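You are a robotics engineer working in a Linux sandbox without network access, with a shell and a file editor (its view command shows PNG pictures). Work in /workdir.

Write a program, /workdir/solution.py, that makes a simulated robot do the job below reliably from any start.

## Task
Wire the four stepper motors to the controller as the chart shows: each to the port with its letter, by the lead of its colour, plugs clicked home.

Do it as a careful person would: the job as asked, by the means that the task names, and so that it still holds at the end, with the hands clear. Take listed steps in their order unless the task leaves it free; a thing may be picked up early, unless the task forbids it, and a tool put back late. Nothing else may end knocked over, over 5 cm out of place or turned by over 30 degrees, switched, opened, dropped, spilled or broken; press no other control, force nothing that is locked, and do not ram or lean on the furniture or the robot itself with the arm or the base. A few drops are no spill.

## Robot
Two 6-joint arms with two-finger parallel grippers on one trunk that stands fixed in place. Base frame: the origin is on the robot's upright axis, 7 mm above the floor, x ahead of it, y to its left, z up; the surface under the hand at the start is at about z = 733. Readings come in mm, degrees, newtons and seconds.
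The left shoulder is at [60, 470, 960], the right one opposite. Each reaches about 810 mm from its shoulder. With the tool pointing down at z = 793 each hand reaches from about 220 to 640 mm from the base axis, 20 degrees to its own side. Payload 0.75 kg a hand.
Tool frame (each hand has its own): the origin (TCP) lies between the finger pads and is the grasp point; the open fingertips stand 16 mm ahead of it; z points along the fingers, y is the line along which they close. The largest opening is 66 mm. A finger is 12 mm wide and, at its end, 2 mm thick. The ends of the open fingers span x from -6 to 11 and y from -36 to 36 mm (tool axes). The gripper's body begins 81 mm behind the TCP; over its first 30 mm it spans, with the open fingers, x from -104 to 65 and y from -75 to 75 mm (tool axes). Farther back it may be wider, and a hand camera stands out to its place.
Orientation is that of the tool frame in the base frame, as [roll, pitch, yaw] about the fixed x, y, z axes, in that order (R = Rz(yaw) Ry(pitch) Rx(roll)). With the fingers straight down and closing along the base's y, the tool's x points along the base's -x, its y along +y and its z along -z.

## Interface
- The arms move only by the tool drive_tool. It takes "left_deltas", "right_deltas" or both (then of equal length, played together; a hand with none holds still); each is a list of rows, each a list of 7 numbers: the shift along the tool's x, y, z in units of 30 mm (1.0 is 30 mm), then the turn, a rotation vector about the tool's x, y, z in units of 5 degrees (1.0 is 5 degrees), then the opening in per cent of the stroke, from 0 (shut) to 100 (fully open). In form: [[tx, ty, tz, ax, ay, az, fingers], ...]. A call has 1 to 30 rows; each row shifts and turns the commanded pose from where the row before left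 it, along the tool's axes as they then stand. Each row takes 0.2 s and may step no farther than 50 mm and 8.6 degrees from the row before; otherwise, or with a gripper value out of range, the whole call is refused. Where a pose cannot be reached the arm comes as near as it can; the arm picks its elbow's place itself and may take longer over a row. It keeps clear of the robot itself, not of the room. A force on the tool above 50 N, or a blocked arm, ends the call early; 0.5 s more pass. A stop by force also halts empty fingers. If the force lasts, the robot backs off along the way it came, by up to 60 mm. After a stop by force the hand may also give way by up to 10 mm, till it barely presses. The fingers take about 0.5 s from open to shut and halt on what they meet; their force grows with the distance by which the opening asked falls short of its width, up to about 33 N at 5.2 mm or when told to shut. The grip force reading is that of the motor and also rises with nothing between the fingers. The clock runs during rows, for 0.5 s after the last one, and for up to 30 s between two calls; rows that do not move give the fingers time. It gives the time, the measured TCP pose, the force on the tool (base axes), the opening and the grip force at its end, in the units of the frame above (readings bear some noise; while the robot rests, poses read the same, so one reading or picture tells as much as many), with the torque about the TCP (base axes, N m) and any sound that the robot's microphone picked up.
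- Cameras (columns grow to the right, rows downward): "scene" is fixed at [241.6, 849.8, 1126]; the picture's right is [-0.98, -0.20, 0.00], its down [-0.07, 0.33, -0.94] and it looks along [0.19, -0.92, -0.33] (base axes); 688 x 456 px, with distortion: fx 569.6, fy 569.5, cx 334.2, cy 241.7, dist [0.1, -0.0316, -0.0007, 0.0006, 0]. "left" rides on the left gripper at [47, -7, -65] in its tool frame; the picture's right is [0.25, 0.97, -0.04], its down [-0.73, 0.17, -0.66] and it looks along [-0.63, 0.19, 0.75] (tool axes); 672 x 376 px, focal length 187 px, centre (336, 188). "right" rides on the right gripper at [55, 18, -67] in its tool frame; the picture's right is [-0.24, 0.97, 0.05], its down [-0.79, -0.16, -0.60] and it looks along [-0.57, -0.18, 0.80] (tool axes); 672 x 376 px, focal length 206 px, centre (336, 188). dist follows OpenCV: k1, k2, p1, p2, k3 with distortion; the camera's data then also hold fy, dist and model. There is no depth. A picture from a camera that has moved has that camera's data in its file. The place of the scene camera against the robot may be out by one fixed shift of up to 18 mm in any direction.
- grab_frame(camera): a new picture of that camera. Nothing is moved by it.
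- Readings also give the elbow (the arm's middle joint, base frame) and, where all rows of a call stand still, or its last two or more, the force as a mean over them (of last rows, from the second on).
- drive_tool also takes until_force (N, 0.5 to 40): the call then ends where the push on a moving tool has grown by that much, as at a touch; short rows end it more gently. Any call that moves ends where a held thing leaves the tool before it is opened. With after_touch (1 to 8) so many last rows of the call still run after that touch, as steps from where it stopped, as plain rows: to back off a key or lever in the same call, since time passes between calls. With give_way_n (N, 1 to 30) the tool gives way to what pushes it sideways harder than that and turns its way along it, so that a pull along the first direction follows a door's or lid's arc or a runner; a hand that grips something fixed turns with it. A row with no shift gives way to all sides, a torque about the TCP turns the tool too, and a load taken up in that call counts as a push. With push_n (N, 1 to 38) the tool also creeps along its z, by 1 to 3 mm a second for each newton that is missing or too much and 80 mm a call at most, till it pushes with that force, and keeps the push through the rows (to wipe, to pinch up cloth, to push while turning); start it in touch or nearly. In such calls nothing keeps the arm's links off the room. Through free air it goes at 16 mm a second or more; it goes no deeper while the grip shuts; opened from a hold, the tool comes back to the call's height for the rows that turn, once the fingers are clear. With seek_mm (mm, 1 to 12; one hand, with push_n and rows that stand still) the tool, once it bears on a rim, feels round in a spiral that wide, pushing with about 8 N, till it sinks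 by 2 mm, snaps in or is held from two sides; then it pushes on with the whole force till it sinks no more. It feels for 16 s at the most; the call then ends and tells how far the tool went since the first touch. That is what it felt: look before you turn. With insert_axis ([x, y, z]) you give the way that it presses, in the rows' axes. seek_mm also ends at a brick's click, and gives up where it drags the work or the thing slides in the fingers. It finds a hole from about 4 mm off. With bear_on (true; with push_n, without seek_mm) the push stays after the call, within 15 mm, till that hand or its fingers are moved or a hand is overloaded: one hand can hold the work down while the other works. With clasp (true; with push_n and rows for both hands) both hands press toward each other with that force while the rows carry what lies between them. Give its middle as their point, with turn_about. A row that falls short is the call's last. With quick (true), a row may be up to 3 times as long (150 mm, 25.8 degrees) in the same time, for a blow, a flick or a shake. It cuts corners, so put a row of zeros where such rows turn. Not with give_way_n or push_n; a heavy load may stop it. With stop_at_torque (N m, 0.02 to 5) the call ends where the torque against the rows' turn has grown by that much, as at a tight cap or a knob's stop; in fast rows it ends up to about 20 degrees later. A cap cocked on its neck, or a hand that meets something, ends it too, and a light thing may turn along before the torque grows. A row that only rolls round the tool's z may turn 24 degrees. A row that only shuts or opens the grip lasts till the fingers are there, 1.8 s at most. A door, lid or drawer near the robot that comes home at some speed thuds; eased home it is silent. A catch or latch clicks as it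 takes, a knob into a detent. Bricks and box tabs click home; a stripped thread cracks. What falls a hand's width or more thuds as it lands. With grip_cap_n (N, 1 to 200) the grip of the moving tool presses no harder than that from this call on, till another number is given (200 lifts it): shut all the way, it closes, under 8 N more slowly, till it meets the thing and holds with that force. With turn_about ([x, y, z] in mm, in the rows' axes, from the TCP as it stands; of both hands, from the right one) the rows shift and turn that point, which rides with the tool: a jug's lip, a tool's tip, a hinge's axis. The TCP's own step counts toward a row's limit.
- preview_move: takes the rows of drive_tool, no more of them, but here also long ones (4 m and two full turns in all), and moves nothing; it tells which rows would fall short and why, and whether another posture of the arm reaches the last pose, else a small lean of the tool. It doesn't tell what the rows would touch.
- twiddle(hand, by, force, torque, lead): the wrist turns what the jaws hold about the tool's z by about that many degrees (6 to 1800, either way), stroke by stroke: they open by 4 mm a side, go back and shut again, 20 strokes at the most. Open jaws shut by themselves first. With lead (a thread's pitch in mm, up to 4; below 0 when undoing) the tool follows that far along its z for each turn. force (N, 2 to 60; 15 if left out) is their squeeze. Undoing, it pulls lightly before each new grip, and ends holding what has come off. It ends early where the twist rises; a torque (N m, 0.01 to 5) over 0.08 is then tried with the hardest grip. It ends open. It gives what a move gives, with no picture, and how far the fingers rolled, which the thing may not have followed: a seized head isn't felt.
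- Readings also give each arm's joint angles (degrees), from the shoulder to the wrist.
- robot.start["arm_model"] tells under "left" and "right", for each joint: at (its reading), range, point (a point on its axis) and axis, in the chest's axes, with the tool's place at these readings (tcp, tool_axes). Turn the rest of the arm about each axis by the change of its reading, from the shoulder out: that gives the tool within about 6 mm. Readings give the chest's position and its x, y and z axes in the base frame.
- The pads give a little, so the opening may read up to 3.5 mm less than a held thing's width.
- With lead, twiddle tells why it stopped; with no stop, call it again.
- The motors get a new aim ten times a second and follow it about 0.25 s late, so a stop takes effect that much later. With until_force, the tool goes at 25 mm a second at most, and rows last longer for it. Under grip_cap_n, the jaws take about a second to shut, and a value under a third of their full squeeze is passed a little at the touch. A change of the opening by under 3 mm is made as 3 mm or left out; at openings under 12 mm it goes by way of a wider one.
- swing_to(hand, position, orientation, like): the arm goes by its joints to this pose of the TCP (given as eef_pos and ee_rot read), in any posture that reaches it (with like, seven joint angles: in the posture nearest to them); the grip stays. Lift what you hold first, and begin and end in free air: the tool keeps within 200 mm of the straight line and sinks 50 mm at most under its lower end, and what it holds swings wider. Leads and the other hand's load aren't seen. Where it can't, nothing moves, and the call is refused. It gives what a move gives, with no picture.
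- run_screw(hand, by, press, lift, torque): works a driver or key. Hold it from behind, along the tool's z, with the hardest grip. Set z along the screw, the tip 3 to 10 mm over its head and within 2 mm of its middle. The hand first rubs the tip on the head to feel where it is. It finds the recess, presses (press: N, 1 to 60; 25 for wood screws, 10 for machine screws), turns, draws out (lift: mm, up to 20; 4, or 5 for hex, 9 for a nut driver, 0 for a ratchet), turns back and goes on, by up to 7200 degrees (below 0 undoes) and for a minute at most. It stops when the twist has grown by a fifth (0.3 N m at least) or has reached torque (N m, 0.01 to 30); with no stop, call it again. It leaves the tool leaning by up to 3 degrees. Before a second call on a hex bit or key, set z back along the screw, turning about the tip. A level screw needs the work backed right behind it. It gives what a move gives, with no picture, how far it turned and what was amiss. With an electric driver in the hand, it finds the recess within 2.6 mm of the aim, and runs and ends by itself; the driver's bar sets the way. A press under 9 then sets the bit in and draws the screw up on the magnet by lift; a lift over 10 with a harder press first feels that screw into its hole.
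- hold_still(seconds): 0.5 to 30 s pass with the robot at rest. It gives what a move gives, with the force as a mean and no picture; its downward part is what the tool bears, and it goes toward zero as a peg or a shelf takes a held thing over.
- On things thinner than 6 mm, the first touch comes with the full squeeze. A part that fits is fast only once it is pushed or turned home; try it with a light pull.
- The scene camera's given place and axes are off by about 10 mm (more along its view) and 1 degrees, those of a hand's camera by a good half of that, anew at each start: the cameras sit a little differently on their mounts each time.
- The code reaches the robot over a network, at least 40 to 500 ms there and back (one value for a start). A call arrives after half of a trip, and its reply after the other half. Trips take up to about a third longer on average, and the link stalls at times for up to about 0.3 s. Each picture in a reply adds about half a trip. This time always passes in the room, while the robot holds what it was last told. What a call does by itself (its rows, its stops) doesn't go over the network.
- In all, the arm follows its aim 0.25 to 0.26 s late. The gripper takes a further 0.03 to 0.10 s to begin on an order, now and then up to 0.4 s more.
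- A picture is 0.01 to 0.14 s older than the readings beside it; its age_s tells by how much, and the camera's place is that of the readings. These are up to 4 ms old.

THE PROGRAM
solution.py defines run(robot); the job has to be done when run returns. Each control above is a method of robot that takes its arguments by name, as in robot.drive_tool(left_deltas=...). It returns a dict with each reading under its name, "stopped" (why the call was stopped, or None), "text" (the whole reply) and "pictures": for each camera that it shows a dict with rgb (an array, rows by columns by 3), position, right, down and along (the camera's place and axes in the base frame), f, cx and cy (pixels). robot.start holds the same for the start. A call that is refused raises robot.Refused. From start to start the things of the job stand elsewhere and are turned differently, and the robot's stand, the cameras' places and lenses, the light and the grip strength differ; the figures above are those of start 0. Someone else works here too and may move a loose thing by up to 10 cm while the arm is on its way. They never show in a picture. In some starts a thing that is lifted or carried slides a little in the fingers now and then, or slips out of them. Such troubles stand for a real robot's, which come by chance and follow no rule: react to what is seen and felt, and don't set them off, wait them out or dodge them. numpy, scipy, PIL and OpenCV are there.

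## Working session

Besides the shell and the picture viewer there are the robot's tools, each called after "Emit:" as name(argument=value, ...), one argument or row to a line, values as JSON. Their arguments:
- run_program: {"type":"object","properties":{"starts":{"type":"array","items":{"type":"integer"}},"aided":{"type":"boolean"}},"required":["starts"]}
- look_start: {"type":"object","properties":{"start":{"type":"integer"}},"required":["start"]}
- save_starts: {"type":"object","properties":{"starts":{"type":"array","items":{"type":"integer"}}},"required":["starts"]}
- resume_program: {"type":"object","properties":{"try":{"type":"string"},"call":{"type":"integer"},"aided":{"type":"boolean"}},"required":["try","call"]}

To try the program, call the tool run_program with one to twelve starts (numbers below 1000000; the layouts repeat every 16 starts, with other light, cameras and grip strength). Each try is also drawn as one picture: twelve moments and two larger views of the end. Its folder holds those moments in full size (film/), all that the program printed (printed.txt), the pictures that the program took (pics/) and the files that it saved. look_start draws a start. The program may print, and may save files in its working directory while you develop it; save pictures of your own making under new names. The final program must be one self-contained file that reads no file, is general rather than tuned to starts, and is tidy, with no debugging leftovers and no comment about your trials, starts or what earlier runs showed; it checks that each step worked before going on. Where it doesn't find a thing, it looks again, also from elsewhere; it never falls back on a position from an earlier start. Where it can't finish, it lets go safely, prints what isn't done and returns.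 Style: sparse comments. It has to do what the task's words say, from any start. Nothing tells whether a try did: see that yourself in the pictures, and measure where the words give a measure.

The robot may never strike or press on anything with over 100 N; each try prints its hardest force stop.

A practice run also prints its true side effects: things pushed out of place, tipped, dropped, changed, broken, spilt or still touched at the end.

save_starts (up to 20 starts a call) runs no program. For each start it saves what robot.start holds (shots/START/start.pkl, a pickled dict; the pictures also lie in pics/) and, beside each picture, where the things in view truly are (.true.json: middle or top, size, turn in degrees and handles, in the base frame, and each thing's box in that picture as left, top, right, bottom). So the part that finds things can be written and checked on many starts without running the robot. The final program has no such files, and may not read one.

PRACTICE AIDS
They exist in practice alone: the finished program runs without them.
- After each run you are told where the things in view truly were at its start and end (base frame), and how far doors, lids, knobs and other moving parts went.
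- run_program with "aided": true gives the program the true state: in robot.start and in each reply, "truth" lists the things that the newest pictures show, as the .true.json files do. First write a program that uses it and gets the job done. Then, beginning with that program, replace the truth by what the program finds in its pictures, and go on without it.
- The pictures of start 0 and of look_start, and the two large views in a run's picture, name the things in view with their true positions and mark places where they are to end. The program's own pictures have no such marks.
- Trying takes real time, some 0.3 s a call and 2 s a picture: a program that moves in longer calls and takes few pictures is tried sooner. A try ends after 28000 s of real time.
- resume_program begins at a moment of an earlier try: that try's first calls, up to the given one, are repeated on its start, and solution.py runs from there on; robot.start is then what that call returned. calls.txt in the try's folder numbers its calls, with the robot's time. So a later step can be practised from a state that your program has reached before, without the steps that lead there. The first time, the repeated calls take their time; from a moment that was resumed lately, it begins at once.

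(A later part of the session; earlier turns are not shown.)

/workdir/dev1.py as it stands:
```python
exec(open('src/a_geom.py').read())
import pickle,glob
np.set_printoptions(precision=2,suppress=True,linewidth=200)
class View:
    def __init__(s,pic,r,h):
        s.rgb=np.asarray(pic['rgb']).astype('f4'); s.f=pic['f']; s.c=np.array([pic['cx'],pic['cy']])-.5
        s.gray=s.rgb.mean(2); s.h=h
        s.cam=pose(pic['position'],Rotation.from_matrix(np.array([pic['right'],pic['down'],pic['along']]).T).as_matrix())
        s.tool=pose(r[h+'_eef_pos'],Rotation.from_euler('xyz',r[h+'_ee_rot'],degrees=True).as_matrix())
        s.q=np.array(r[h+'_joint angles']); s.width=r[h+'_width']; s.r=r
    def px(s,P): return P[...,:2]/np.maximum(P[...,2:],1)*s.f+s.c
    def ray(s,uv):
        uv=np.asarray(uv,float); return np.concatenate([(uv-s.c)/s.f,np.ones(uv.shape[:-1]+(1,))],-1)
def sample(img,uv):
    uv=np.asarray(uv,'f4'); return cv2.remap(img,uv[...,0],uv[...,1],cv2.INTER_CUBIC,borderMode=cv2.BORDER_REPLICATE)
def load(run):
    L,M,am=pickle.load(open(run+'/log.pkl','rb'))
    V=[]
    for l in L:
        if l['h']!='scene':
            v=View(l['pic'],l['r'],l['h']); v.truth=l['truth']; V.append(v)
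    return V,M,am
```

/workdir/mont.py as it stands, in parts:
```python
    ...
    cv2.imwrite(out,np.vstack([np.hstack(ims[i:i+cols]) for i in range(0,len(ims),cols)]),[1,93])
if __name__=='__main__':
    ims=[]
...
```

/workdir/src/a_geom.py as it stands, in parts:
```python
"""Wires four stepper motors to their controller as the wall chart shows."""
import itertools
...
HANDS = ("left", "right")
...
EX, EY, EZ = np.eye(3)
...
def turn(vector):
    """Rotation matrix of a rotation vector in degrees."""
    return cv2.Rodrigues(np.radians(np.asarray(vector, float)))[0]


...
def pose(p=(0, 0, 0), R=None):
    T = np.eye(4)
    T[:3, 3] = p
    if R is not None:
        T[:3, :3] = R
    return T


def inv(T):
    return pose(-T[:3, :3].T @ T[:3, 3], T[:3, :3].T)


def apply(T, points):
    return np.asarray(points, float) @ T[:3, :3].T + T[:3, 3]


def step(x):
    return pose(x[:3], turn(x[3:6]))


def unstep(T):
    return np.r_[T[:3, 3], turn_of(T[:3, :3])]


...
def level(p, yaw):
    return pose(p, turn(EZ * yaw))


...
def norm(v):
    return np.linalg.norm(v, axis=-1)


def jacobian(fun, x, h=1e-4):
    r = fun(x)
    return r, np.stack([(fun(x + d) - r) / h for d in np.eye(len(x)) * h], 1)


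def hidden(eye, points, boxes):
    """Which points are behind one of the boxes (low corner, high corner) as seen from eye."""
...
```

Emit:
run_program(
  starts=[0,2,7,10],
  aided=true,
)

```text
start 0: the program ran to its end; ended at 134 s after 108 calls; force stops 0; side effects: none; picture: runs/004_start0/film.png
truly, at the start (base frame, mm): green motor lead middle [355.0, 122.0, 736.0]; green motor plug middle [395.0, 367.0, 740.0], turned 1.0 degrees; green motor plug middle [267.0, -108.0, 740.0], turned 153.0 degrees; yellow motor lead middle [334.0, 35.0, 736.0]; yellow motor plug middle [280.0, 275.0, 740.0], turned -3.0 degrees; yellow motor plug middle [380.0, -208.0, 740.0], turned -166.0 degrees; blue motor lead middle [499.0, 138.0, 736.0]; blue motor plug middle [482.0, 373.0, 740.0], turned 14.0 degrees; blue motor plug middle [440.0, -77.0, 740.0], turned 128.0 degrees; red motor lead middle [510.0, 123.0, 736.0]; red motor plug middle [422.0, 347.0, 740.0], turned 33.0 degrees; red motor plug middle [500.0, -114.0, 740.0], turned 163.0 degrees; dropper bottle middle [259.0, 430.0, 786.0], turned -122.0 degrees; dusting brush middle [327.0, 485.0, 788.0], turned -133.0 degrees
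truly, at the end (base frame, mm): green motor lead middle [355.0, 122.0, 736.0]; green motor plug middle [395.0, 367.0, 740.0], turned 1.0 degrees; green motor plug middle [267.0, -108.0, 740.0], turned 153.0 degrees; yellow motor lead middle [334.0, 35.0, 736.0]; yellow motor plug middle [280.0, 275.0, 740.0], turned -3.0 degrees; yellow motor plug middle [380.0, -208.0, 740.0], turned -166.0 degrees; blue motor lead middle [499.0, 138.0, 736.0]; blue motor plug middle [482.0, 373.0, 740.0], turned 14.0 degrees; blue motor plug middle [440.0, -77.0, 740.0], turned 128.0 degrees; red motor lead middle [510.0, 123.0, 736.0]; red motor plug middle [422.0, 347.0, 740.0], turned 33.0 degrees; red motor plug middle [500.0, -114.0, 740.0], turned 163.0 degrees; dropper bottle middle [259.0, 430.0, 786.0], turned -122.0 degrees; dusting brush middle [327.0, 485.0, 788.0], turned -133.0 degrees; grease pot middle [254.0, 570.0, 765.0], turned -43.0 degrees; bed glue stick middle [275.0, 672.0, 781.0], turned -68.0 degrees

start 2: the program ran to its end; ended at 132 s after 108 calls; force stops 0; side effects: none; picture: runs/004_start2/film.png
truly, at the start (base frame, mm): green motor lead middle [313.0, -1.0, 747.0]; green motor plug middle [373.0, 240.0, 751.0], turned -14.0 degrees; green motor plug middle [254.0, -242.0, 751.0], turned 166.0 degrees; yellow motor lead middle [312.0, -77.0, 749.0]; yellow motor plug middle [318.0, 163.0, 751.0], turned -17.0 degrees; yellow motor plug middle [349.0, -315.0, 751.0], turned -147.0 degrees; blue motor lead middle [321.0, -98.0, 747.0]; blue motor plug middle [386.0, 141.0, 751.0], turned -15.0 degrees; blue motor plug middle [256.0, -338.0, 751.0], turned 165.0 degrees; red motor lead middle [481.0, -2.0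, 747.0]; red motor plug middle [407.0, 185.0, 751.0], turned 71.0 degrees; red motor plug middle [405.0, -217.0, 751.0], turned 157.0 degrees; dropper bottle middle [304.0, 320.0, 793.0], turned -108.0 degrees; dusting brush middle [371.0, 357.0, 794.0], turned -108.0 degrees; grease pot middle [335.0, 471.0, 774.0], turned -90.0 degrees
truly, at the end (base frame, mm): green motor lead middle [313.0, -1.0, 747.0]; green motor plug middle [373.0, 240.0, 751.0], turned -14.0 degrees; green motor plug middle [254.0, -242.0, 751.0], turned 166.0 degrees; yellow motor lead middle [312.0, -77.0, 749.0]; yellow motor plug middle [318.0, 163.0, 751.0], turned -17.0 degrees; yellow motor plug middle [349.0, -315.0, 751.0], turned -147.0 degrees; blue motor lead middle [321.0, -98.0, 747.0]; blue motor plug middle [386.0, 141.0, 751.0], turned -15.0 degrees; blue motor plug middle [256.0, -338.0, 751.0], turned 165.0 degrees; red motor lead middle [481.0, -2.0, 747.0]; red motor plug middle [407.0, 185.0, 751.0], turned 71.0 degrees; red motor plug middle [405.0, -217.0, 751.0], turned 157.0 degrees; dropper bottle middle [304.0, 320.0, 793.0], turned -108.0 degrees; dusting brush middle [371.0, 357.0, 794.0], turned -108.0 degrees; grease pot middle [335.0, 471.0, 774.0], turned -90.0 degrees; bed glue stick middle [405.0, 527.0, 788.0], turned -109.0 degrees

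start 7: the program ran to its end; ended at 122 s after 108 calls; force stops 0; side effects: none; picture: runs/004_start7/film.png
truly, at the start (base frame, mm): green motor lead middle [297.0, -11.0, 749.0]; green motor plug middle [311.0, 230.0, 753.0], turned -4.0 degrees; green motor plug middle [296.0, -256.0, 753.0], turned 179.0 degrees; yellow motor lead middle [384.0, -40.0, 749.0]; yellow motor plug middle [335.0, 185.0, 753.0], turned 0.0 degrees; yellow motor plug middle [361.0, -260.0, 753.0], turned 155.0 degrees; blue motor lead middle [498.0, 43.0, 749.0]; blue motor plug middle [505.0, 291.0, 753.0], turned -1.0 degrees; blue motor plug middle [492.0, -205.0, 753.0], turned 179.0 degrees; red motor lead middle [496.0, -65.0, 750.0]; red motor plug middle [456.0, 181.0, 753.0], turned 11.0 degrees; red motor plug middle [560.0, -305.0, 753.0], turned -167.0 degrees; dusting brush middle [346.0, 356.0, 799.0], turned -126.0 degrees; dropper bottle middle [283.0, 324.0, 798.0], turned -43.0 degrees; grease pot middle [277.0, 465.0, 778.0], turned -55.0 degrees; cleaning caddy middle [501.0, 494.0, 766.0], turned -82.0 degrees
truly, at the end (base frame, mm): green motor lead middle [297.0, -11.0, 749.0]; green motor plug middle [311.0, 230.0, 753.0], turned -4.0 degrees; green motor plug middle [296.0, -256.0, 753.0], turned 179.0 degrees; yellow motor lead middle [384.0, -40.0, 749.0]; yellow motor plug middle [335.0, 185.0, 753.0], turned 0.0 degrees; yellow motor plug middle [361.0, -260.0, 753.0], turned 155.0 degrees; blue motor lead middle [498.0, 43.0, 749.0]; blue motor plug middle [505.0, 291.0, 753.0], turned -1.0 degrees; blue motor plug middle [492.0, -205.0, 753.0], turned 179.0 degrees; red motor lead middle [496.0, -65.0, 750.0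]; red motor plug middle [456.0, 181.0, 753.0], turned 11.0 degrees; red motor plug middle [560.0, -305.0, 753.0], turned -167.0 degrees; dusting brush middle [346.0, 356.0, 799.0], turned -126.0 degrees; dropper bottle middle [283.0, 324.0, 798.0], turned -43.0 degrees; grease pot middle [277.0, 465.0, 778.0], turned -55.0 degrees; bed glue stick middle [271.0, 524.0, 793.0], turned -41.0 degrees

start 10: the program ran to its end; ended at 148 s after 108 calls; force stops 0; side effects: none; picture: runs/004_start10/film.png
truly, at the start (base frame, mm): green motor lead middle [292.0, 141.0, 740.0]; green motor plug middle [268.0, 381.0, 745.0], turned 1.0 degrees; green motor plug middle [281.0, -86.0, 745.0], turned 147.0 degrees; yellow motor lead middle [334.0, 40.0, 740.0]; yellow motor plug middle [322.0, 289.0, 745.0], turned 1.0 degrees; yellow motor plug middle [346.0, -209.0, 745.0], turned -177.0 degrees; blue motor lead middle [369.0, 92.0, 741.0]; blue motor plug middle [347.0, 334.0, 745.0], turned -3.0 degrees; blue motor plug middle [438.0, -138.0, 745.0], turned -140.0 degrees; red motor lead middle [435.0, 92.0, 742.0]; red motor plug middle [418.0, 332.0, 745.0], turned 27.0 degrees; red motor plug middle [381.0, -147.0, 745.0], turned 162.0 degrees; dusting brush middle [298.0, 491.0, 795.0], turned -66.0 degrees; dropper bottle middle [255.0, 445.0, 794.0], turned -59.0 degrees; cleaning caddy middle [481.0, 533.0, 759.0], turned -93.0 degrees; grease pot middle [254.0, 577.0, 772.0], turned -117.0 degrees
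truly, at the end (base frame, mm): green motor lead middle [292.0, 141.0, 740.0]; green motor plug middle [268.0, 381.0, 745.0], turned 1.0 degrees; green motor plug middle [281.0, -86.0, 745.0], turned 147.0 degrees; yellow motor lead middle [334.0, 40.0, 740.0]; yellow motor plug middle [322.0, 289.0, 745.0], turned 1.0 degrees; yellow motor plug middle [346.0, -209.0, 745.0], turned -177.0 degrees; blue motor lead middle [369.0, 92.0, 741.0]; blue motor plug middle [347.0, 334.0, 745.0], turned -3.0 degrees; blue motor plug middle [438.0, -138.0, 745.0], turned -140.0 degrees; red motor lead middle [435.0, 92.0, 742.0]; red motor plug middle [418.0, 332.0, 745.0], turned 27.0 degrees; red motor plug middle [381.0, -147.0, 745.0], turned 162.0 degrees; dropper bottle middle [255.0, 445.0, 794.0], turned -59.0 degrees; dusting brush middle [298.0, 491.0, 795.0], turned -66.0 degrees; grease pot middle [254.0, 577.0, 772.0], turned -117.0 degrees; cleaning caddy middle [481.0, 533.0, 759.0], turned -93.0 degrees
```

```bash
cd /workdir && cat > dev2.py <<'E'
exec(open('dev1.py').read())
DIM={'controller':dict(P=45.,w=12.5,h=9.,hw=7.1,hh=3.95,lw=12.3,lt=33.4,lb=14.,top=38.3,bot=-26.7,W=92.3,fx=.01,lx=.01,W2=92.3),
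 'motors':dict(P=66.,w=12.7,h=10.2,d=12.,hw=7.4,hh=4.2,lw=12.,lt=30.,top=38.4,cw=17.4,mw=20.9,cb=30.2,sx=17.4,sr=2.3,sp=15.2,lx=12.)}
def outline(points,inward=1):
    P=np.array(points,float); c=P.mean(0)
    return [(a,b,inward*(c-(a+b)/2)) for a,b in zip(P,np.roll(P,-1,0))]
def panel(x,y,w,z0,z1,inward=1): return outline([(x,y+w,z1),(x,y-w,z1),(x,y-w,z0),(x,y+w,z0)],inward)
def silhouette(low,high,eye):
    lim=np.array([low,high],float); seen=np.array([eye<lim[0],eye>lim[1]]); out={}
    for i,j in ((0,1),(0,2),(1,2)):
        for a,b in itertools.product((0,1),repeat=2):
            if seen[a,i]!=seen[b,j]:
                ends=lim.copy(); ends[:,i]=lim[a,i]; ends[:,j]=lim[b,j]
                out[i,a,j,b]=(ends[0],ends[1],lim.mean(0)-ends.mean(0))
    return out
def model(kind,eye,D):
    E=[];boxes=[]; g=type('o',(),D)
    for k in range(4):
        y=(1.5-k)*g.P
        E+=panel(0,y,g.hw,-g.hh,g.hh,-1)
        if kind=='controller':
            E+=panel(0,y,g.w,-g.h,g.h)+panel(g.lx,y,g.lw,g.lb,g.lt)
        else:
            box=((0,y-g.w,-g.h),(g.d,y+g.w,g.h)); boxes+=[box,((g.d+1,y-g.cw,-12),(g.d+2*g.mw,y+g.cw,g.top-.5)),((g.d+4,y-g.mw,-12),(g.d+2*g.mw,y+g.mw,g.top-.5)),((g.d+11,y-10,g.top),(g.d+31,y+10,g.top+26))]
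            E+=[e for k_,e in silhouette(*box,eye).items() if k_!=(0,1,2,1)]
            E+=panel(g.lx,y,g.lw,g.h+1,g.lt)[1::2]
            E+=[((g.d,y+g.cw,g.top),(g.d,y-g.cw,g.top),EX)]
            for s in (1,-1):
                for x in (g.sx,g.sx+2*g.sp):
                    for u,v in ((EX,EY),(EY,EX),(-EX,EY),(-EY,EX)):
                        c=np.array([x,y+s*g.sp,g.top])+u*g.sr; E.append((c-v*.5,c+v*.5,u))
    if kind=='controller':
        E+=[((g.fx,80,g.bot),(g.fx,-80,g.bot),-EZ),((g.fx,80,g.top),(g.fx,-80,g.top),EZ)]
    return np.array(E,float),boxes
def measure(v,img,T,E,boxes,reach,gap=4):
    eye=inv(T)[:3,3]
    ends=v.px(apply(T,E[:,:2])); L=norm(ends[:,0]-ends[:,1])
    n=np.clip((L-3)/gap,1,12).astype(int); idx=np.repeat(np.arange(len(E)),n)
    t=np.concatenate([.5+((np.arange(k)+.5)/k-.5)*max(0,1-3/max(l,1)) for k,l in zip(n,L)])
    P=E[idx,0]+t[:,None]*(E[idx,1]-E[idx,0]); C=apply(T,P); uv=v.px(C)
    tan=v.px(apply(T,P+.01*(E[idx,1]-E[idx,0])))-uv; tan/=norm(tan)[:,None]+1e-12
    nor=tan[:,::-1]*[1,-1]; nor*=np.sign(((v.px(apply(T,P+.01*E[idx,2]))-uv)*nor).sum(1))[:,None]
    ok=(C[:,2]>15)&(uv>3).all(1)&(uv<2*v.c-3).all(1)&~hidden(eye,P,boxes)
    if not ok.any(): return None
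    idx,t,uv,tan,nor=idx[ok],t[ok],uv[ok],tan[ok],nor[ok]
    s=np.arange(-reach-1,reach+1.01,.5); G=uv[:,None]+s[:,None]*nor[:,None]
    prof=sum(sample(img,G+k*tan[:,None]) for k in (-1,0,1))/3
    d=prof[:,2:]-prof[:,:-2]; s=s[2:-2]; m=d[:,1:-1]
    score=np.where((m>=d[:,2:])&(m>d[:,:-2]),m,0)*np.exp(-.5*(s/reach)**2)
    k=score.argmax(1); i=np.arange(len(k)); a,b,c=d[i,k],d[i,k+1],d[i,k+2]
    off=s[k]+.25*(a-c)/np.minimum(a-2*b+c,-1e-6); ok=score[i,k]>3
    return idx[ok],t[ok],(uv+off[:,None]*nor)[ok],nor[ok],np.minimum(b[ok]/15,1),len(ok)
def resid(v,T,E,M):
    idx,t,uv,nor,w,_=M
    return ((v.px(apply(T,E[idx,0]+t[:,None]*(E[idx,1]-E[idx,0])))-uv)*nor).sum(1)
def refine(v,kind,T,reaches=(4,3,2,1.5),sig=(30,6)):
    img=v.gray if kind=='controller' else v.rgb.min(2); T0=T; x=np.zeros(7)
    for reach in reaches:
        T=T0@step(x); E,boxes=model(kind,inv(T)[:3,3],DIM[kind]); M=measure(v,img,T,E,boxes,reach)
        if M is None or len(M[0])<20: return None
        for it in range(4):
            r,J=jacobian(lambda x:resid(v,T0@step(x),E,M)+x[6],x)
            w=M[4]/(1+(r/(.3*reach))**2)/.5**2; Pr=1/np.r_[[sig[0]]*3,[sig[1]]*3,.3]**2
            H=J.T@(J*w[:,None]); x=x-np.linalg.solve(H+np.diag(Pr),J.T@(w*r)+Pr*x)
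    good=np.abs(r)<.7
    return dict(T=T0@step(x),H=H,n=int(good.sum()),frac=good.sum()/M[5],rms=r[good].std(),M=M,bias=x[6],eye=inv(T)[:3,3])
def rectify(v,img,T,x,ys,zs):
    P=np.stack(np.broadcast_arrays(x,ys[None],zs[:,None]),-1); C=apply(T,P); uv=v.px(C).astype('f4'); uv[C[...,2]<10]=-9
    return cv2.remap(img,uv[...,0],uv[...,1],cv2.INTER_LINEAR)
def search(v,kind,cam):
    g=type('o',(),DIM[kind]); res=1.5
    ys=np.arange(420,-400,-res); zs=np.arange(870,690,-res); img=np.sqrt(v.rgb.min(2))
    Y,Z=np.meshgrid(np.arange(-12,13)*res,np.arange(8,-9,-1)*res)
    box=lambda w,h:np.clip((w-abs(Y))/res+.5,0,1)*np.clip((h-abs(Z))/res+.5,0,1)
    ring=(box(g.w,g.h)-box(g.hw,g.hh)).astype('f4'); tag=(box(g.lw,10)-.4*box(6,7)).astype('f4')
    if kind=='motors': ring=ring[2:-2,3:-3]; tag=tag[2:-2]
    def match(I,t):
        I=I+np.random.default_rng(0).normal(0,.5,I.shape).astype('f4')
        a,b=t.shape[0]//2,t.shape[1]//2
        return np.pad(cv2.matchTemplate(I,t,cv2.TM_CCOEFF_NORMED),((a,a),(b,b)))
    out=[]
    for x in range(500,660,20):
        A=match(rectify(v,img,inv(cam),x,ys,zs),ring); B=match(rectify(v,img,inv(cam),x+g.lx,ys,zs),tag)
        S=.6*A+.4*np.roll(cv2.dilate(B,np.ones((3,3))),15,0)
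        r,c=np.nonzero((S==cv2.dilate(S,np.ones((11,11))))&(S>.35)); o=np.argsort(-S[r,c])[:9]; r,c=r[o],c[o]
        o=np.argsort(c); r,c=r[o],c[o]; P=np.c_[ys[c],zs[r]]
        for k in itertools.combinations(range(len(r)),4):
            k=list(k); d=-np.diff(P[k],axis=0); m=d.mean(0)
            bend=norm(d[0]-2*d[1]+d[2])+abs(d[0,1]-d[2,1])
            if abs(m[0]/g.P-1)<.15 and abs(m[1])<.25*g.P and bend<8 and abs(d[0,0]-d[2,0])<.3*g.P: out.append((S[r[k],c[k]].mean()-.01*bend,np.c_[[x]*4,P[k]]))
    out.sort(key=lambda a:-a[0]); best=None
    for sc,P in out[:3]:
        uv=v.px(apply(inv(cam),P)); T0=inv(cam)@pose(P.mean(0)); X=np.outer(1.5-np.arange(4),EY)*g.P; x=np.zeros(6)
        for it in range(6):
            r,J=jacobian(lambda x:np.r_[(v.px(apply(T0@step(x),X))-uv).ravel(),x[3:]/4],x); x=x-np.linalg.lstsq(J,r)[0]
        f=refine(v,kind,T0@step(x))
        if f and (best is None or f['frac']>best['frac']): best=f; f['sc']=sc
    return best
def draw(v,T,E,M=None,s=3):
    im=cv2.resize(np.ascontiguousarray(v.rgb[...,::-1]).astype('u1'),None,fx=s,fy=s,interpolation=cv2.INTER_CUBIC)
    f=lambda p:tuple(np.round(((np.clip(p,-999,1999)+.5)*s-.5)*16).astype(int).tolist())
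    for a,b in v.px(apply(T,E[:,:2])): cv2.line(im,f(a),f(b),(255,0,255),1,cv2.LINE_AA,4)
    if M is not None:
        for p in M[2]: cv2.circle(im,f(p),24,(0,255,0),-1,cv2.LINE_AA,4)
    return im
if __name__=='__main__':
    import time
    OUT={}
    for run in sorted(glob.glob('runs/004*')):
        V,_,am=load(run); out=[]; 
        for h in HANDS:
          for kind in DIM:
            W=None; s=''
            vs=[v for v in V if v.h==h]
            for j in (6,17,0):
                f=search(vs[j],kind,vs[j].cam)
                s+=' [%d %s]'%(j,'%.2f %.2f'%(f['sc'],f['frac']) if f else None)
                if f and f['frac']>.5 and W is None: W=vs[j].cam@f['T']
            if W is None: print(run,h,kind,s); continue
            print(run,h,kind,s,unstep(W)); s=''
            for j,v in enumerate(vs):
                if j in (1,2,3,4,5): continue
                best=None
                for d in [(0,0,0)]+[(0,a,b) for a in (-8,-4,0,4,8) for b in (-12,-6,0,6,12)]:
                    f=refine(v,kind,inv(v.cam)@W@pose(d),(6,4,3,2,1.5))
                    if f and (best is None or f['n']>best['n']): best=f
                    if best and best['frac']>.75: break
                s+=' %d'%(100*best['frac'] if best else 0)
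                if best and best['frac']>.55 and best['n']>50: out.append((V.index(v),kind,best))
            print('    ',s)
        OUT[run]=out
    pickle.dump(OUT,open('fits.pkl','wb'))
E
time python3 dev2.py
```

```text
runs/004_start0 left controller  [6 0.77 0.93] [17 None] [0 0.67 0.98] [535.26 239.66 753.71  -2.02   2.     5.68]
      98 93 92 90 91 94 93 90 56 72 96 76 29 62 91 56 84 95 93 95 93
runs/004_start0 left motors  [6 0.70 0.98] [17 0.71 0.87] [0 0.70 1.00] [563.91 -41.67 763.29  -1.56   1.77   6.2 ]
      100 98 92 93 91 86 92 83 76 83 90 80 86 79 87 79 40 50 25 56 91
runs/004_start0 right controller  [6 0.80 0.95] [17 0.79 0.95] [0 0.72 0.99] [564.04 223.26 741.76  -2.95  -0.23   2.25]
      78 94 95 95 94 95 94 54 36 97 25 98 94 46 98 36 0 0 32 20 97
runs/004_start0 right motors  [6 0.71 0.96] [17 None] [0 0.82 1.00] [577.71 -58.21 754.42  -2.67  -0.28   2.43]
      98 95 91 88 92 91 90 85 30 94 85 77 81 84 82 27 23 29 22 42 99
runs/004_start10 left controller  [6 0.64 0.94] [17 None] [0 None] [509.87 266.43 761.56  -2.83   2.06   6.1 ]
      100 94 95 93 92 96 94 93 36 37 100 0 0 54 83 73 58 48 53 95 91
runs/004_start10 left motors  [6 0.43 0.96] [17 0.59 0.83] [0 0.65 0.98] [540.61 -15.46 775.16  -2.52   2.11   6.39]
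      62 96 86 84 83 88 87 77 73 32 42 74 53 59 87 36 37 34 26 24 100
runs/004_start10 right controller  [6 0.40 0.44] [17 0.84 0.96] [0 0.76 1.00] [541.3  240.96 765.13   2.4    1.51  -0.99]
      100 54 46 97 24 19 26 23 50 8 26 98 95 0 50 47 0 0 93 28 55
runs/004_start10 right motors  [6 0.74 0.94] [17 0.39 0.45] [0 0.85 0.97] [548.2  -44.16 764.86   2.64   0.13  -1.05]
      96 93 83 83 85 88 84 81 79 89 48 28 38 78 84 29 47 19 21 76 97
runs/004_start2 left controller  [6 0.84 0.93] [17 None] [0 0.84 1.00] [571.89  71.48 764.69   1.43  -0.83  -2.74]
      60 92 94 94 94 94 94 99 100 42 48 66 54 58 100 60 15 17 24 44 88
runs/004_start2 left motors  [6 0.42 0.36] [17 0.41 0.88] [0 0.69 0.99] [ 545.44 -208.12  760.98    0.98   -0.83   -2.9 ]
      99 95 96 91 92 0 96 87 81 30 63 87 86 0 95 19 0 0 0 46 100
runs/004_start2 right controller  [6 0.81 0.90] [17 0.70 0.93] [0 0.81 1.00] [540.75 103.6  772.19  -0.26  -2.18  -1.41]
      44 90 95 93 93 45 98 99 49 32 31 97 52 96 27 86 0 41 58 22 88
runs/004_start2 right motors  [6 0.78 0.82] [17 0.36 0.39] [0 0.73 0.94] [ 531.06 -187.54  775.78   -0.41   -3.54   -1.54]
      94 82 80 87 83 75 79 53 52 26 87 19 52 79 75 51 36 34 33 40 87
runs/004_start7 left controller  [6 0.82 0.93] [17 None] [0 0.81 1.00] [577.86 145.95 757.32   2.52   0.75   4.35]
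      57 92 94 93 94 94 93 70 100 43 47 91 55 54 98 33 20 31 22 36 88
runs/004_start7 left motors  [6 0.79 0.96] [17 0.75 0.90] [0 0.81 0.98] [ 596.43 -143.69  748.02    1.89   -0.08    3.48]
      47 96 92 90 94 81 94 41 31 68 42 90 90 37 93 42 19 0 32 23 99
runs/004_start7 right controller  [6 None] [17 0.77 0.91] [0 0.85 1.00] [548.69 148.23 790.75   2.56  -0.82   2.57]
      59 39 40 95 46 47 45 100 86 64 89 94 91 58 85 0 0 0 100 16 71
runs/004_start7 right motors  [6 0.74 0.80] [17 None] [0 0.81 0.87] [ 560.38 -125.56  789.95    3.25   -6.23    3.69]
      63 80 80 87 82 74 79 78 50 82 54 36 40 83 84 24 19 22 29 26 85
real	1m35.772s
user	1m35.127s
sys	0m0.763s
```

```bash
cd /workdir && cat > dev3.py <<'E'
from dev2 import *
OUT=pickle.load(open('fits.pkl','rb'))
FIX={'controller':['P','W','W2'],'motors':['P','lt','cw','mw','cb']}
ALL={k:[] for k in DIM}
for run in OUT:
    V,_,am=load(run)
    for kind in DIM:
        items=[[V[i],f['T']] for i,k,f in OUT[run] if k==kind and f['frac']>.78 and f['n']>120 and norm(f['T'][:3,3])<230]
        D=dict(DIM[kind]); names=[n for n in D if n not in FIX[kind]]; n=len(names); bias={'left':0,'right':0}
        for reach in (3,2,2,1.5,1.5):
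            H=np.eye(n+2+6*len(items))*1e-3; g=np.zeros(len(H)); R=[]
            for j,(v,T) in enumerate(items):
                eye=inv(T)[:3,3]; E,b=model(kind,eye,D); M=measure(v,v.gray if kind=='controller' else v.rgb.min(2),T,E,b,reach)
                r,J=jacobian(lambda x:resid(v,T@step(x),E,M)+bias[v.h],np.zeros(6))
                Jd=[]
                for nm in names:
                    E2=model(kind,eye,{**D,nm:D[nm]+1e-5})[0]; Jd.append((resid(v,T,E2,M)+bias[v.h]-r)/1e-5)
                J=np.c_[np.array(Jd).T,np.ones(len(r)),J]; ii=np.r_[np.arange(n),n+(v.h=='right'),n+2+6*j+np.arange(6)]
                w=M[4]/(1+(r/.5)**2); H[np.ix_(ii,ii)]+=J.T@(J*w[:,None]); g[ii]+=J.T@(w*r); R+=list(r)
            d=-np.linalg.solve(H,g)
            for nm,a in zip(names,d): D[nm]+=a
            bias['left']+=d[n];bias['right']+=d[n+1]
            for j,it in enumerate(items): it[1]=it[1]@step(d[n+2+6*j:][:6])
        print(run[-2:],kind[0],len(items),' '.join('%s=%.2f'%(k,D[k]) for k in names),'bias %.2f %.2f'%tuple(bias.values()),'mad %.2f'%np.median(np.abs(R)))
E
python3 dev3.py | sort -k2,2
```

```text
10 c 9 w=12.22 h=9.48 hw=7.35 hh=4.20 lw=12.16 lt=33.68 lb=14.33 top=36.41 bot=-29.77 fx=1.21 lx=-0.14 bias 0.04 0.00 mad 0.12
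t0 c 10 w=12.31 h=9.67 hw=7.46 hh=4.19 lw=12.26 lt=33.83 lb=14.10 top=36.49 bot=-30.08 fx=1.22 lx=-0.00 bias -0.30 0.00 mad 0.11
t2 c 9 w=11.53 h=8.59 hw=8.04 hh=5.11 lw=11.59 lt=32.94 lb=14.82 top=38.35 bot=-29.13 fx=0.12 lx=0.07 bias -0.69 -0.46 mad 0.13
t7 c 10 w=11.59 h=8.67 hw=7.96 hh=5.02 lw=11.65 lt=33.08 lb=14.81 top=38.03 bot=-29.11 fx=0.19 lx=0.04 bias -0.60 -0.65 mad 0.11
10 m 9 w=13.11 h=9.73 d=12.97 hw=7.04 hh=3.79 lw=12.47 top=38.02 sx=18.83 sr=1.95 sp=15.43 lx=12.89 bias 0.29 0.09 mad 0.12
t0 m 11 w=13.19 h=9.69 d=12.94 hw=7.08 hh=3.86 lw=12.49 top=38.18 sx=18.85 sr=1.90 sp=15.46 lx=12.94 bias -0.11 0.12 mad 0.09
t2 m 6 w=12.70 h=9.32 d=12.54 hw=6.79 hh=3.79 lw=12.00 top=36.85 sx=18.33 sr=1.84 sp=14.92 lx=12.58 bias 0.00 0.38 mad 0.09
t7 m 8 w=12.63 h=9.37 d=12.41 hw=6.75 hh=3.80 lw=11.92 top=36.66 sx=18.20 sr=1.86 sp=14.84 lx=12.45 bias 0.00 0.32 mad 0.11
```

```bash
cd /workdir && sed -i 's/            d=-np.linalg.solve(H,g)/            H[n,n]+=1e8;H[n+1,n+1]+=1e8;d=-np.linalg.solve(H,g)/' dev3.py && python3 - <<'E'
s=open('dev2.py').read()
s=s.replace("""        y=(1.5-k)*g.P
""","""        y=(1.5-k)*g.P; n0=len(E)
""").replace("""    if kind=='controller':
        E+=[((g.fx""","""        if 'a0' in D:
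            Tm=pose((D.get('x%d'%k,0),y+D.get('y%d'%k,0),D.get('z%d'%k,0)),turn(EZ*D['a%d'%k]))@pose((0,-y,0))
            E[n0:]=[(apply(Tm,a),apply(Tm,b),c) for a,b,c in E[n0:]]
    if kind=='controller':
        E+=[((g.fx""")
open('dev2.py','w').write(s)
s=open('dev3.py').read()
s=s.replace("D=dict(DIM[kind]);","D=dict(DIM[kind],**({k:0. for k in 'a0 a1 a2 a3 x1 x2 y1 y2 z1 z2'.split()} if kind=='motors' else {}));")
s+="""
        if run[-2:]=='t7':
            it=min(items,key=lambda a:norm(a[1][:3,3])); v,T=it; E,b=model(kind,inv(T)[:3,3],D); M=measure(v,v.gray if kind=='controller' else v.rgb.min(2),T,E,b,2); ALL[kind]=draw(v,T,E,M)[:600]
cv2.imwrite('v/a.jpg',np.vstack(list(ALL.values())))
"""
open('dev3.py','w').write(s)
E
python3 dev3.py | sort -k2,2
```

```text
10 c 9 w=12.18 h=9.42 hw=7.38 hh=4.24 lw=12.13 lt=33.64 lb=14.37 top=36.43 bot=-29.85 fx=1.22 lx=-0.14 bias 0.00 0.00 mad 0.11
t0 c 10 w=12.60 h=10.08 hw=7.15 hh=3.77 lw=12.49 lt=34.09 lb=13.75 top=36.23 bot=-29.54 fx=1.23 lx=0.01 bias -0.00 0.00 mad 0.12
t2 c 9 w=12.26 h=9.54 hw=7.32 hh=4.31 lw=12.21 lt=33.81 lb=14.20 top=36.89 bot=-30.35 fx=1.40 lx=0.13 bias -0.00 0.00 mad 0.08
t7 c 10 w=12.19 h=9.54 hw=7.38 hh=4.38 lw=12.15 lt=33.75 lb=14.16 top=36.78 bot=-30.73 fx=1.55 lx=0.29 bias -0.00 -0.00 mad 0.09
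10 m 9 w=13.06 h=9.61 d=12.93 hw=7.14 hh=3.92 lw=12.38 top=38.07 sx=18.73 sr=2.03 sp=15.43 lx=12.83 a0=0.10 a1=0.04 a2=0.01 a3=0.04 x1=-0.05 x2=-0.04 y1=0.03 y2=0.05 z1=0.06 z2=0.05 bias 0.00 -0.00 mad 0.11
t0 m 11 w=13.15 h=9.62 d=12.96 hw=7.15 hh=3.94 lw=12.44 top=38.21 sx=18.82 sr=1.95 sp=15.45 lx=12.93 a0=-0.04 a1=-0.11 a2=-0.07 a3=0.04 x1=-0.04 x2=-0.04 y1=0.12 y2=0.11 z1=0.04 z2=0.03 bias -0.00 0.00 mad 0.10
t2 m 6 w=12.51 h=9.22 d=12.36 hw=7.13 hh=4.28 lw=11.73 top=36.97 sx=17.93 sr=2.11 sp=14.95 lx=12.38 a0=-0.02 a1=0.04 a2=0.09 a3=0.34 x1=0.12 x2=0.11 y1=-0.09 y2=-0.14 z1=-0.09 z2=-0.07 bias 0.00 0.00 mad 0.09
t7 m 8 w=12.44 h=9.16 d=12.34 hw=7.02 hh=4.09 lw=11.71 top=36.80 sx=17.90 sr=2.08 sp=14.82 lx=12.35 a0=-0.12 a1=0.06 a2=0.17 a3=0.35 x1=-0.01 x2=0.01 y1=0.04 y2=0.03 z1=0.01 z2=-0.02 bias 0.00 0.00 mad 0.11
```

View /workdir/v/a.jpg

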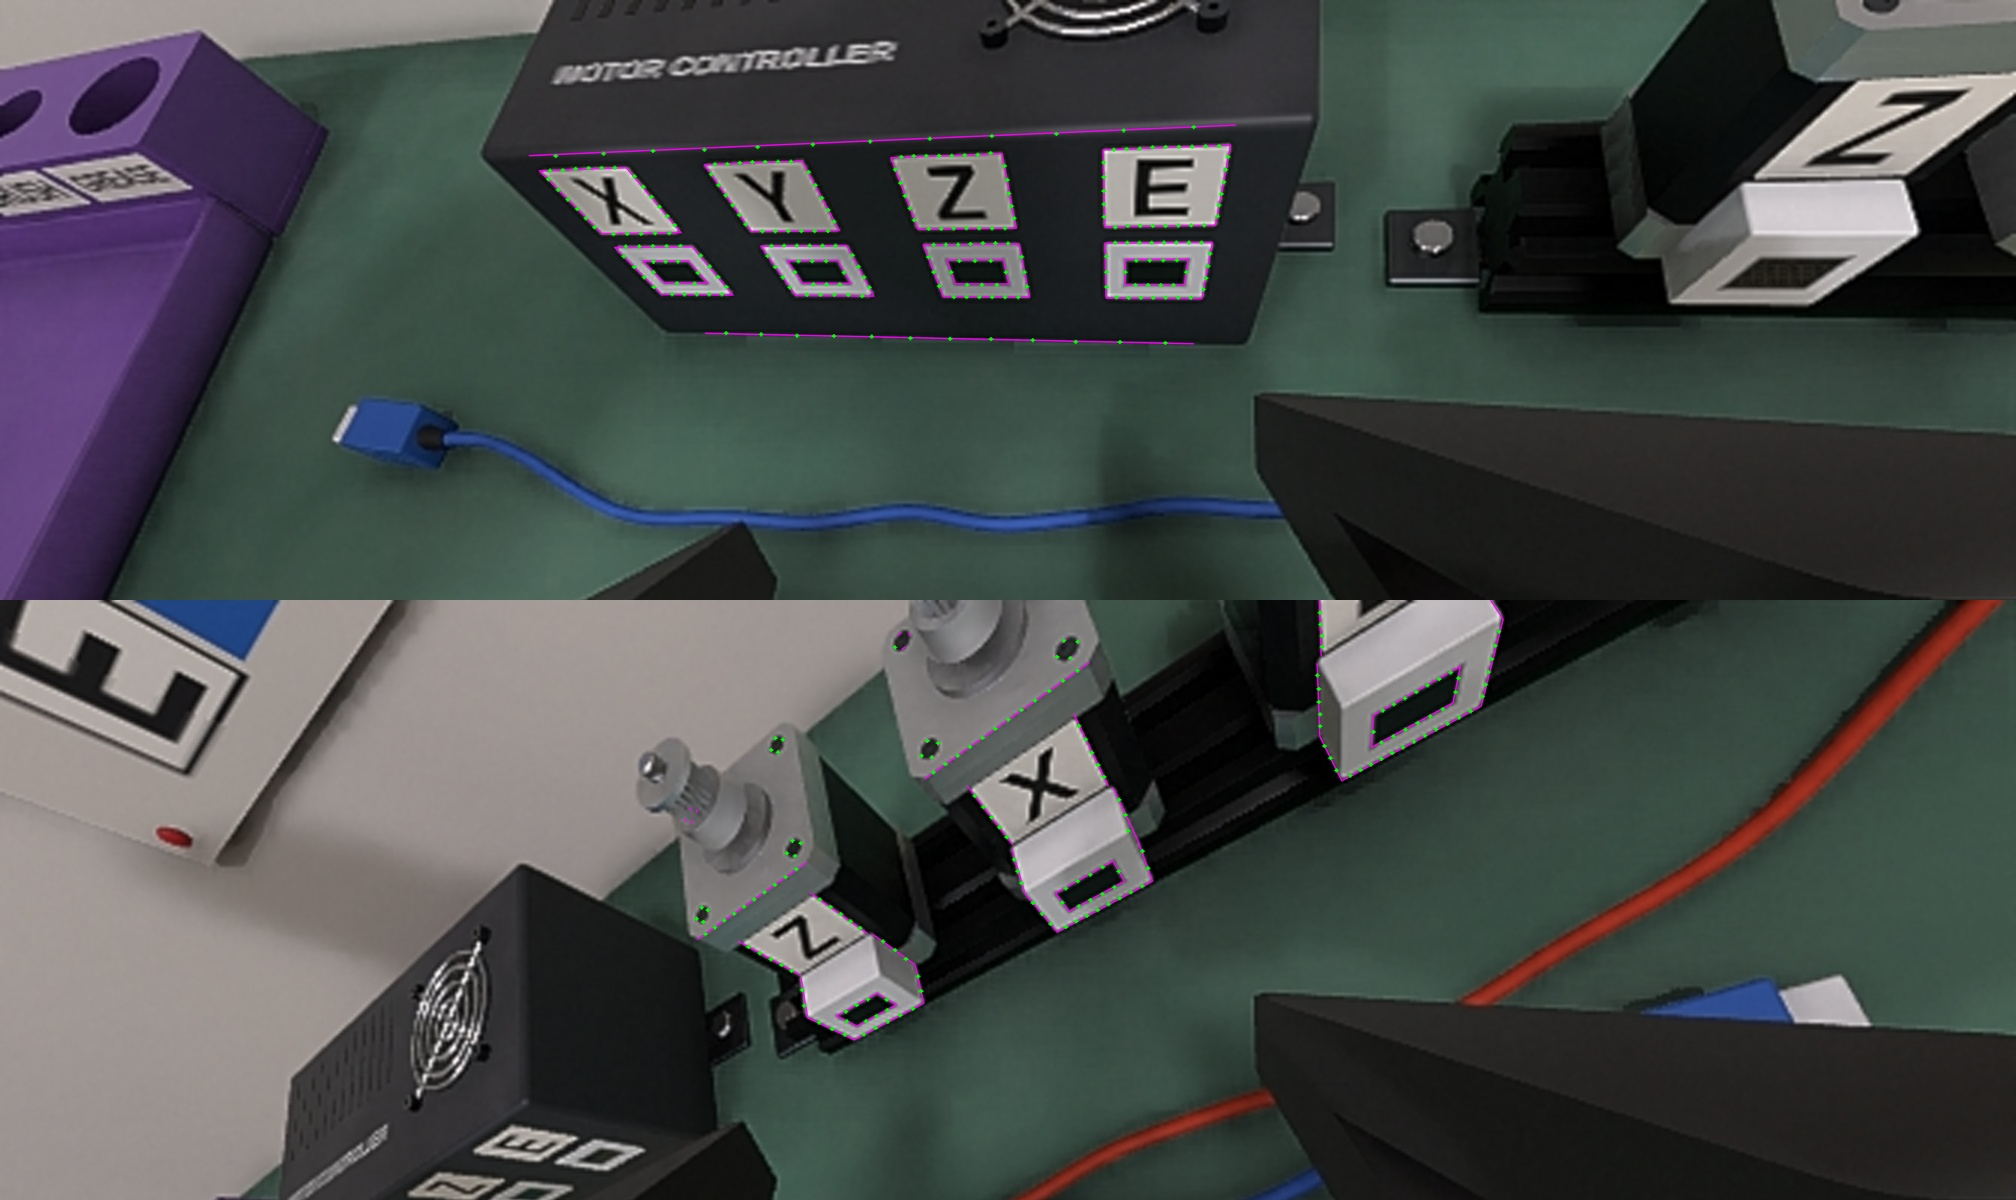

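```bash
cd /workdir && cat > dev4.py <<'E'
from dev2 import *
import sys
J6=[0,1,3,4,5,6]
class Chain:
    def __init__(s,m,chest):
        s.at=np.array(m['at'])[J6]; s.point=np.array(m['point'])[J6]+chest; s.axis=np.array(m['axis'])[J6]; s.axis/=norm(s.axis)[:,None]
        s.tool=pose(np.add(m['tcp'],chest),Rotation.from_matrix(np.array(m['tool_axes']).T).as_matrix()); s.range=np.array(m['range'])[J6]
    def fk(s,q):
        T=np.eye(4);P=[];A=[]
        for p,a,d in zip(s.point,s.axis,q-s.at):
            P.append(apply(T,p));A.append(T[:3,:3]@a); R=turn(a*d); T=T@pose(p-R@p,R)
        return T@s.tool,np.array(P),np.array(A)
    def load(s,q):
        T,P,A=s.fk(q)
        m=[(.8,.3*P[1]+.7*P[2],1),(.32,.5*P[2]+.5*P[3],2),(.41,.5*P[3]+.5*P[4],3),(.12,.3*P[4]+.7*P[5],4),(.8,apply(T,[-12,0,-90]),5)]
        return np.array([sum(w*np.cross(c-P[j],-EZ)@A[j] for w,c,k in m if k>=j) for j in range(6)])*9.81e-3
BASE={'controller':dict(P=45.,w=12.25,h=9.55,hw=7.3,hh=4.25,lw=12.2,lt=33.75,lb=14.2,top=36.6,bot=-30.1,W=92.3,fx=1.3,lx=.05,W2=92.3),
 'motors':dict(P=66.,w=13.15,h=9.65,d=12.95,hw=7.2,hh=4.05,lw=12.4,lt=30.,top=38.3,cw=17.4,mw=21,cb=30.2,sx=18.75,sr=2.05,sp=15.5,lx=12.9)}
SC={'t0':.981,'10':.980,'t2':.949,'t7':.942}
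def setscale(s):
    for k in BASE: DIM[k]={n:a*s for n,a in BASE[k].items()}
    DIM['motors']['P']=65.
NAMES=dict(off=[3]*6,cam=[5,5,5,.6,.6,.6],sag=[1e-3,.3,.3,1,1,3],lash=[.5]*6,base=[1e-3]*6,sc=[.03,.03])
def unpack(x):
    o={};i=0
    for k,v in NAMES.items(): o[k]=x[i:i+len(v)]; i+=len(v)
    o['controller']=x[i:i+4];o['motors']=x[i+4:i+8];return o
def predict(ch,o,v,kind):
    q=v.q[J6]; T=step(o['base'])@ch.fk(q+o['off']+o['sag']*v.load+o['lash']*v.dir)[0]@v.rest@step(o['cam'])
    T=inv(T)@level(o[kind][:3],o[kind][3]); T[:3,3]/=1+o['sc'][int(kind=='motors')]; return T
def solve(ch,obs,x):
    sig=np.r_[np.concatenate(list(NAMES.values())),[1e4]*8]
    Ls=[np.linalg.cholesky(np.linalg.inv(np.linalg.inv(f['H']+np.eye(7)*1e-3)[:6,:6]+np.diag([.7]*3+[.15]*3)**2)).T for v,k,f in obs]
    raw=lambda x:np.array([unstep(inv(f['T'])@predict(ch,unpack(x),v,k)) for v,k,f in obs])
    for it in range(6):
        r,J=jacobian(lambda x:np.einsum('nij,nj->ni',Ls,raw(x)).ravel(),x)
        w=np.repeat(1/(1+(r.reshape(-1,6)**2).mean(1)/(9 if it else 1e4)),6)
        x=x-np.linalg.solve(J.T@(J*w[:,None])+np.diag(1/sig**2),J.T@(w*r)+x/sig**2)
    return x,raw(x),r.reshape(-1,6)
def prep(run,h):
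    V,M,am=load(run); ch=Chain(am[h],[0,0,960]); last=None;d=np.zeros(6)
    for v in V:
        if v.h!=h: continue
        q=v.q[J6]; v.load=ch.load(q); v.rest=inv(ch.fk(q)[0])@v.cam
        if last is not None: d=np.clip(d+(q-last)/.3,-1,1)
        last=q; v.dir=np.where(np.abs(v.load)>.02,np.sign(v.load),-d)*[1,0,0,1,1,1]
    return V,ch
if __name__=='__main__':
  OUT=pickle.load(open('fits.pkl','rb')); RES={}
  for run in OUT:
    setscale(SC[run[-2:]])
    for h in HANDS:
        V,ch=prep(run,h)
        obs=[(V[i],k,refine(V[i],k,pose(f['T'][:3,3]*(SC[run[-2:]] if k=='controller' else 65/66),f['T'][:3,:3]))) for i,k,f in OUT[run] if V[i].h==h and f['frac']>.8 and f['n']>80]
        x=np.zeros(sum(map(len,NAMES.values()))+8)
        for v,k,f in obs: x[-8 if k=='controller' else -4:][:3]=(v.cam@f['T'])[:3,3]
        for it in range(2):
            x,raw,r=solve(ch,obs,x); obs=[]
            for j,v in enumerate([v for v in V if v.h==h]):
                if j in (1,2,3,4,5): continue
                for k in DIM:
                    f=refine(v,k,predict(ch,unpack(x),v,k),(3,2,1.5))
                    if f and f['frac']>.7 and f['n']>50: obs.append((v,k,f))
        RES[run,h]=([(V.index(v),k,f) for v,k,f in obs],x)
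        x,raw,r=solve(ch,obs,x)
        print(run,h,len(obs),'rms',raw.std(0),'chi',r.std()); print('   ',unpack(x))
  pickle.dump(RES,open('fits2.pkl','wb'))
E
time python3 dev4.py | sed 's/array//g; s/  */ /g'
```

```text
runs/004_start0 left 33 rms [0.34 0.41 0.34 0.09 0.21 0.13] chi 0.4596045293881713
 {'off': ([ 0. , 0.14, -0.47, -1.42, 0.42, -1.37]), 'cam': ([-8.71, 0.19, -0.77, -0.06, -0.17, 0.04]), 'sag': ([ 0. , 0.01, 0.04, 0.19, 0.01, -0.24]), 'lash': ([-0.01, 0. , 0. , -0.04, -0.01, -0. ]), 'base': ([-0., -0., -0., 0., -0., 0.]), 'sc': ([0., 0.]), 'controller': ([538.88, 244.54, 762.26, 4.34]), 'motors': ([559.85, -35.06, 762.69, 4.36])}
runs/004_start0 right 35 rms [0.7 2.44 1.2 0.27 0.54 0.15] chi 0.8498972690159978
 {'off': ([ 0. , 0.05, -0.03, -1.16, -1.38, 2.29]), 'cam': ([-1.74, 3.73, -6.7 , -0.52, -0.28, -0.02]), 'sag': ([ 0. , -0. , -0.04, 0.04, 0.08, 0.62]), 'lash': ([ 0. , 0. , 0. , -0.03, 0.02, -0.01]), 'base': ([-0., -0., -0., 0., 0., 0.]), 'sc': ([0., 0.]), 'controller': ([550. , 235.38, 761.62, 3.4 ]), 'motors': ([566.09, -44.41, 762.36, 3.38])}
runs/004_start10 left 32 rms [0.18 0.2 0.2 0.07 0.19 0.06] chi 0.42731831755511956
 {'off': ([ 0. , 0.37, -0.28, -3.25, 0.09, -1.55]), 'cam': ([ 2.8 , -2.28, 10.79, -0.17, -0.08, -0.05]), 'sag': ([ 0. , 0. , 0.05, 0.14, -0.11, 0.05]), 'lash': ([-0. , 0. , 0. , -0.09, -0. , -0. ]), 'base': ([-0., -0., -0., 0., -0., 0.]), 'sc': ([-0., -0.]), 'controller': ([525.88, 254.04, 766.35, 2.93]), 'motors': ([539.95, -25.28, 766.58, 2.89])}
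runs/004_start10 right 28 rms [0.69 2.26 1.02 0.13 0.16 0.1 ] chi 0.43881352470511736
 {'off': ([ 0. , 0.17, 0.29, -1.21, -0.79, -2.54]), 'cam': ([-3.09, 5.42, -4.45, -0.22, 0.08, 0.01]), 'sag': ([ 0. , -0.01, 0.03, 0.1 , -0.11, 0.21]), 'lash': ([-0. , 0. , 0. , -0.03, -0.01, 0.02]), 'base': ([-0., -0., -0., -0., -0., 0.]), 'sc': ([0., 0.]), 'controller': ([527.15, 241.25, 764.58, 1.74]), 'motors': ([535.11, -39.27, 765.14, 1.75])}
runs/004_start2 left 30 rms [0.24 3.72 5.08 1.17 0.32 0.08] chi 0.588307139649169
 {'off': ([ 0. , 0.24, 0.14, -0.52, -2.39, 0.78]), 'cam': ([-0.26, 0.64, -7.54, -0.26, 0.24, 0.14]), 'sag': ([ 0. , 0.01, -0.01, -0.11, 0.02, 0.4 ]), 'lash': ([ 0. , 0. , 0. , -0.01, 0.02, -0.01]), 'base': ([-0., 0., -0., 0., 0., 0.]), 'sc': ([-0., -0.]), 'controller': ([550.84, 66.24, 769.53, -4.66]), 'motors': ([ 527.39, -212.63, 770.17, -4.66])}
runs/004_start2 right 36 rms [0.96 2.67 1.75 0.51 1.45 0.1 ] chi 1.9863982422502693
 {'off': ([ 0. , -0.12, -0.06, 3. , 0.17, -0.47]), 'cam': ([ 7.18, -0.7 , -5.56, -0.68, 0.82, 0.46]), 'sag': ([ 0. , 0.02, 0.03, 0.17, 0.06, -0.53]), 'lash': ([ 0. , 0. , 0. , 0.08, -0.01, -0.01]), 'base': ([-0., 0., -0., 0., 0., 0.]), 'sc': ([-0., 0.]), 'controller': ([532.3 , 74.03, 771.38, -3.86]), 'motors': ([ 512.39, -205.24, 772.4 , -3.91])}
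runs/004_start7 left 34 rms [0.27 0.85 0.44 0.4 0.28 0.09] chi 0.5641987981785851
 {'off': ([ 0. , 0.27, -0.2 , -2.32, -2.57, 2.99]), 'cam': ([ -2.18, -3.01, -10.83, 0.37, 0.12, -0.06]), 'sag': ([ 0. , 0.02, 0.01, 0.01, -0.15, 0.16]), 'lash': ([-0.01, 0. , 0. , -0.06, -0.02, 0.02]), 'base': ([-0., 0., -0., 0., -0., 0.]), 'sc': ([0., 0.]), 'controller': ([564.75, 133.76, 772.16, 2.46]), 'motors': ([ 575.92, -146.11, 773.2 , 2.48])}
runs/004_start7 right 36 rms [0.31 2.87 1.76 0.14 0.24 0.08] chi 0.5218659920736266
 {'off': ([ 0. , -0.08, 0.72, 3.21, 0.16, -3.83]), 'cam': ([ 0.85, 2.16, 9.32, 0.36, 0.33, -0.01]), 'sag': ([ 0. , -0. , 0.04, 0.02, -0.25, 0.24]), 'lash': ([ 0.01, 0. , 0. , 0.09, 0.02, -0. ]), 'base': ([-0., 0., -0., -0., -0., 0.]), 'sc': ([-0., 0.]), 'controller': ([535.41, 138.02, 771.73, 3.27]), 'motors': ([ 550.23, -141.25, 772.6 , 3.21])}
real	0m52.908s
user	0m52.687s
sys	0m0.396s
```

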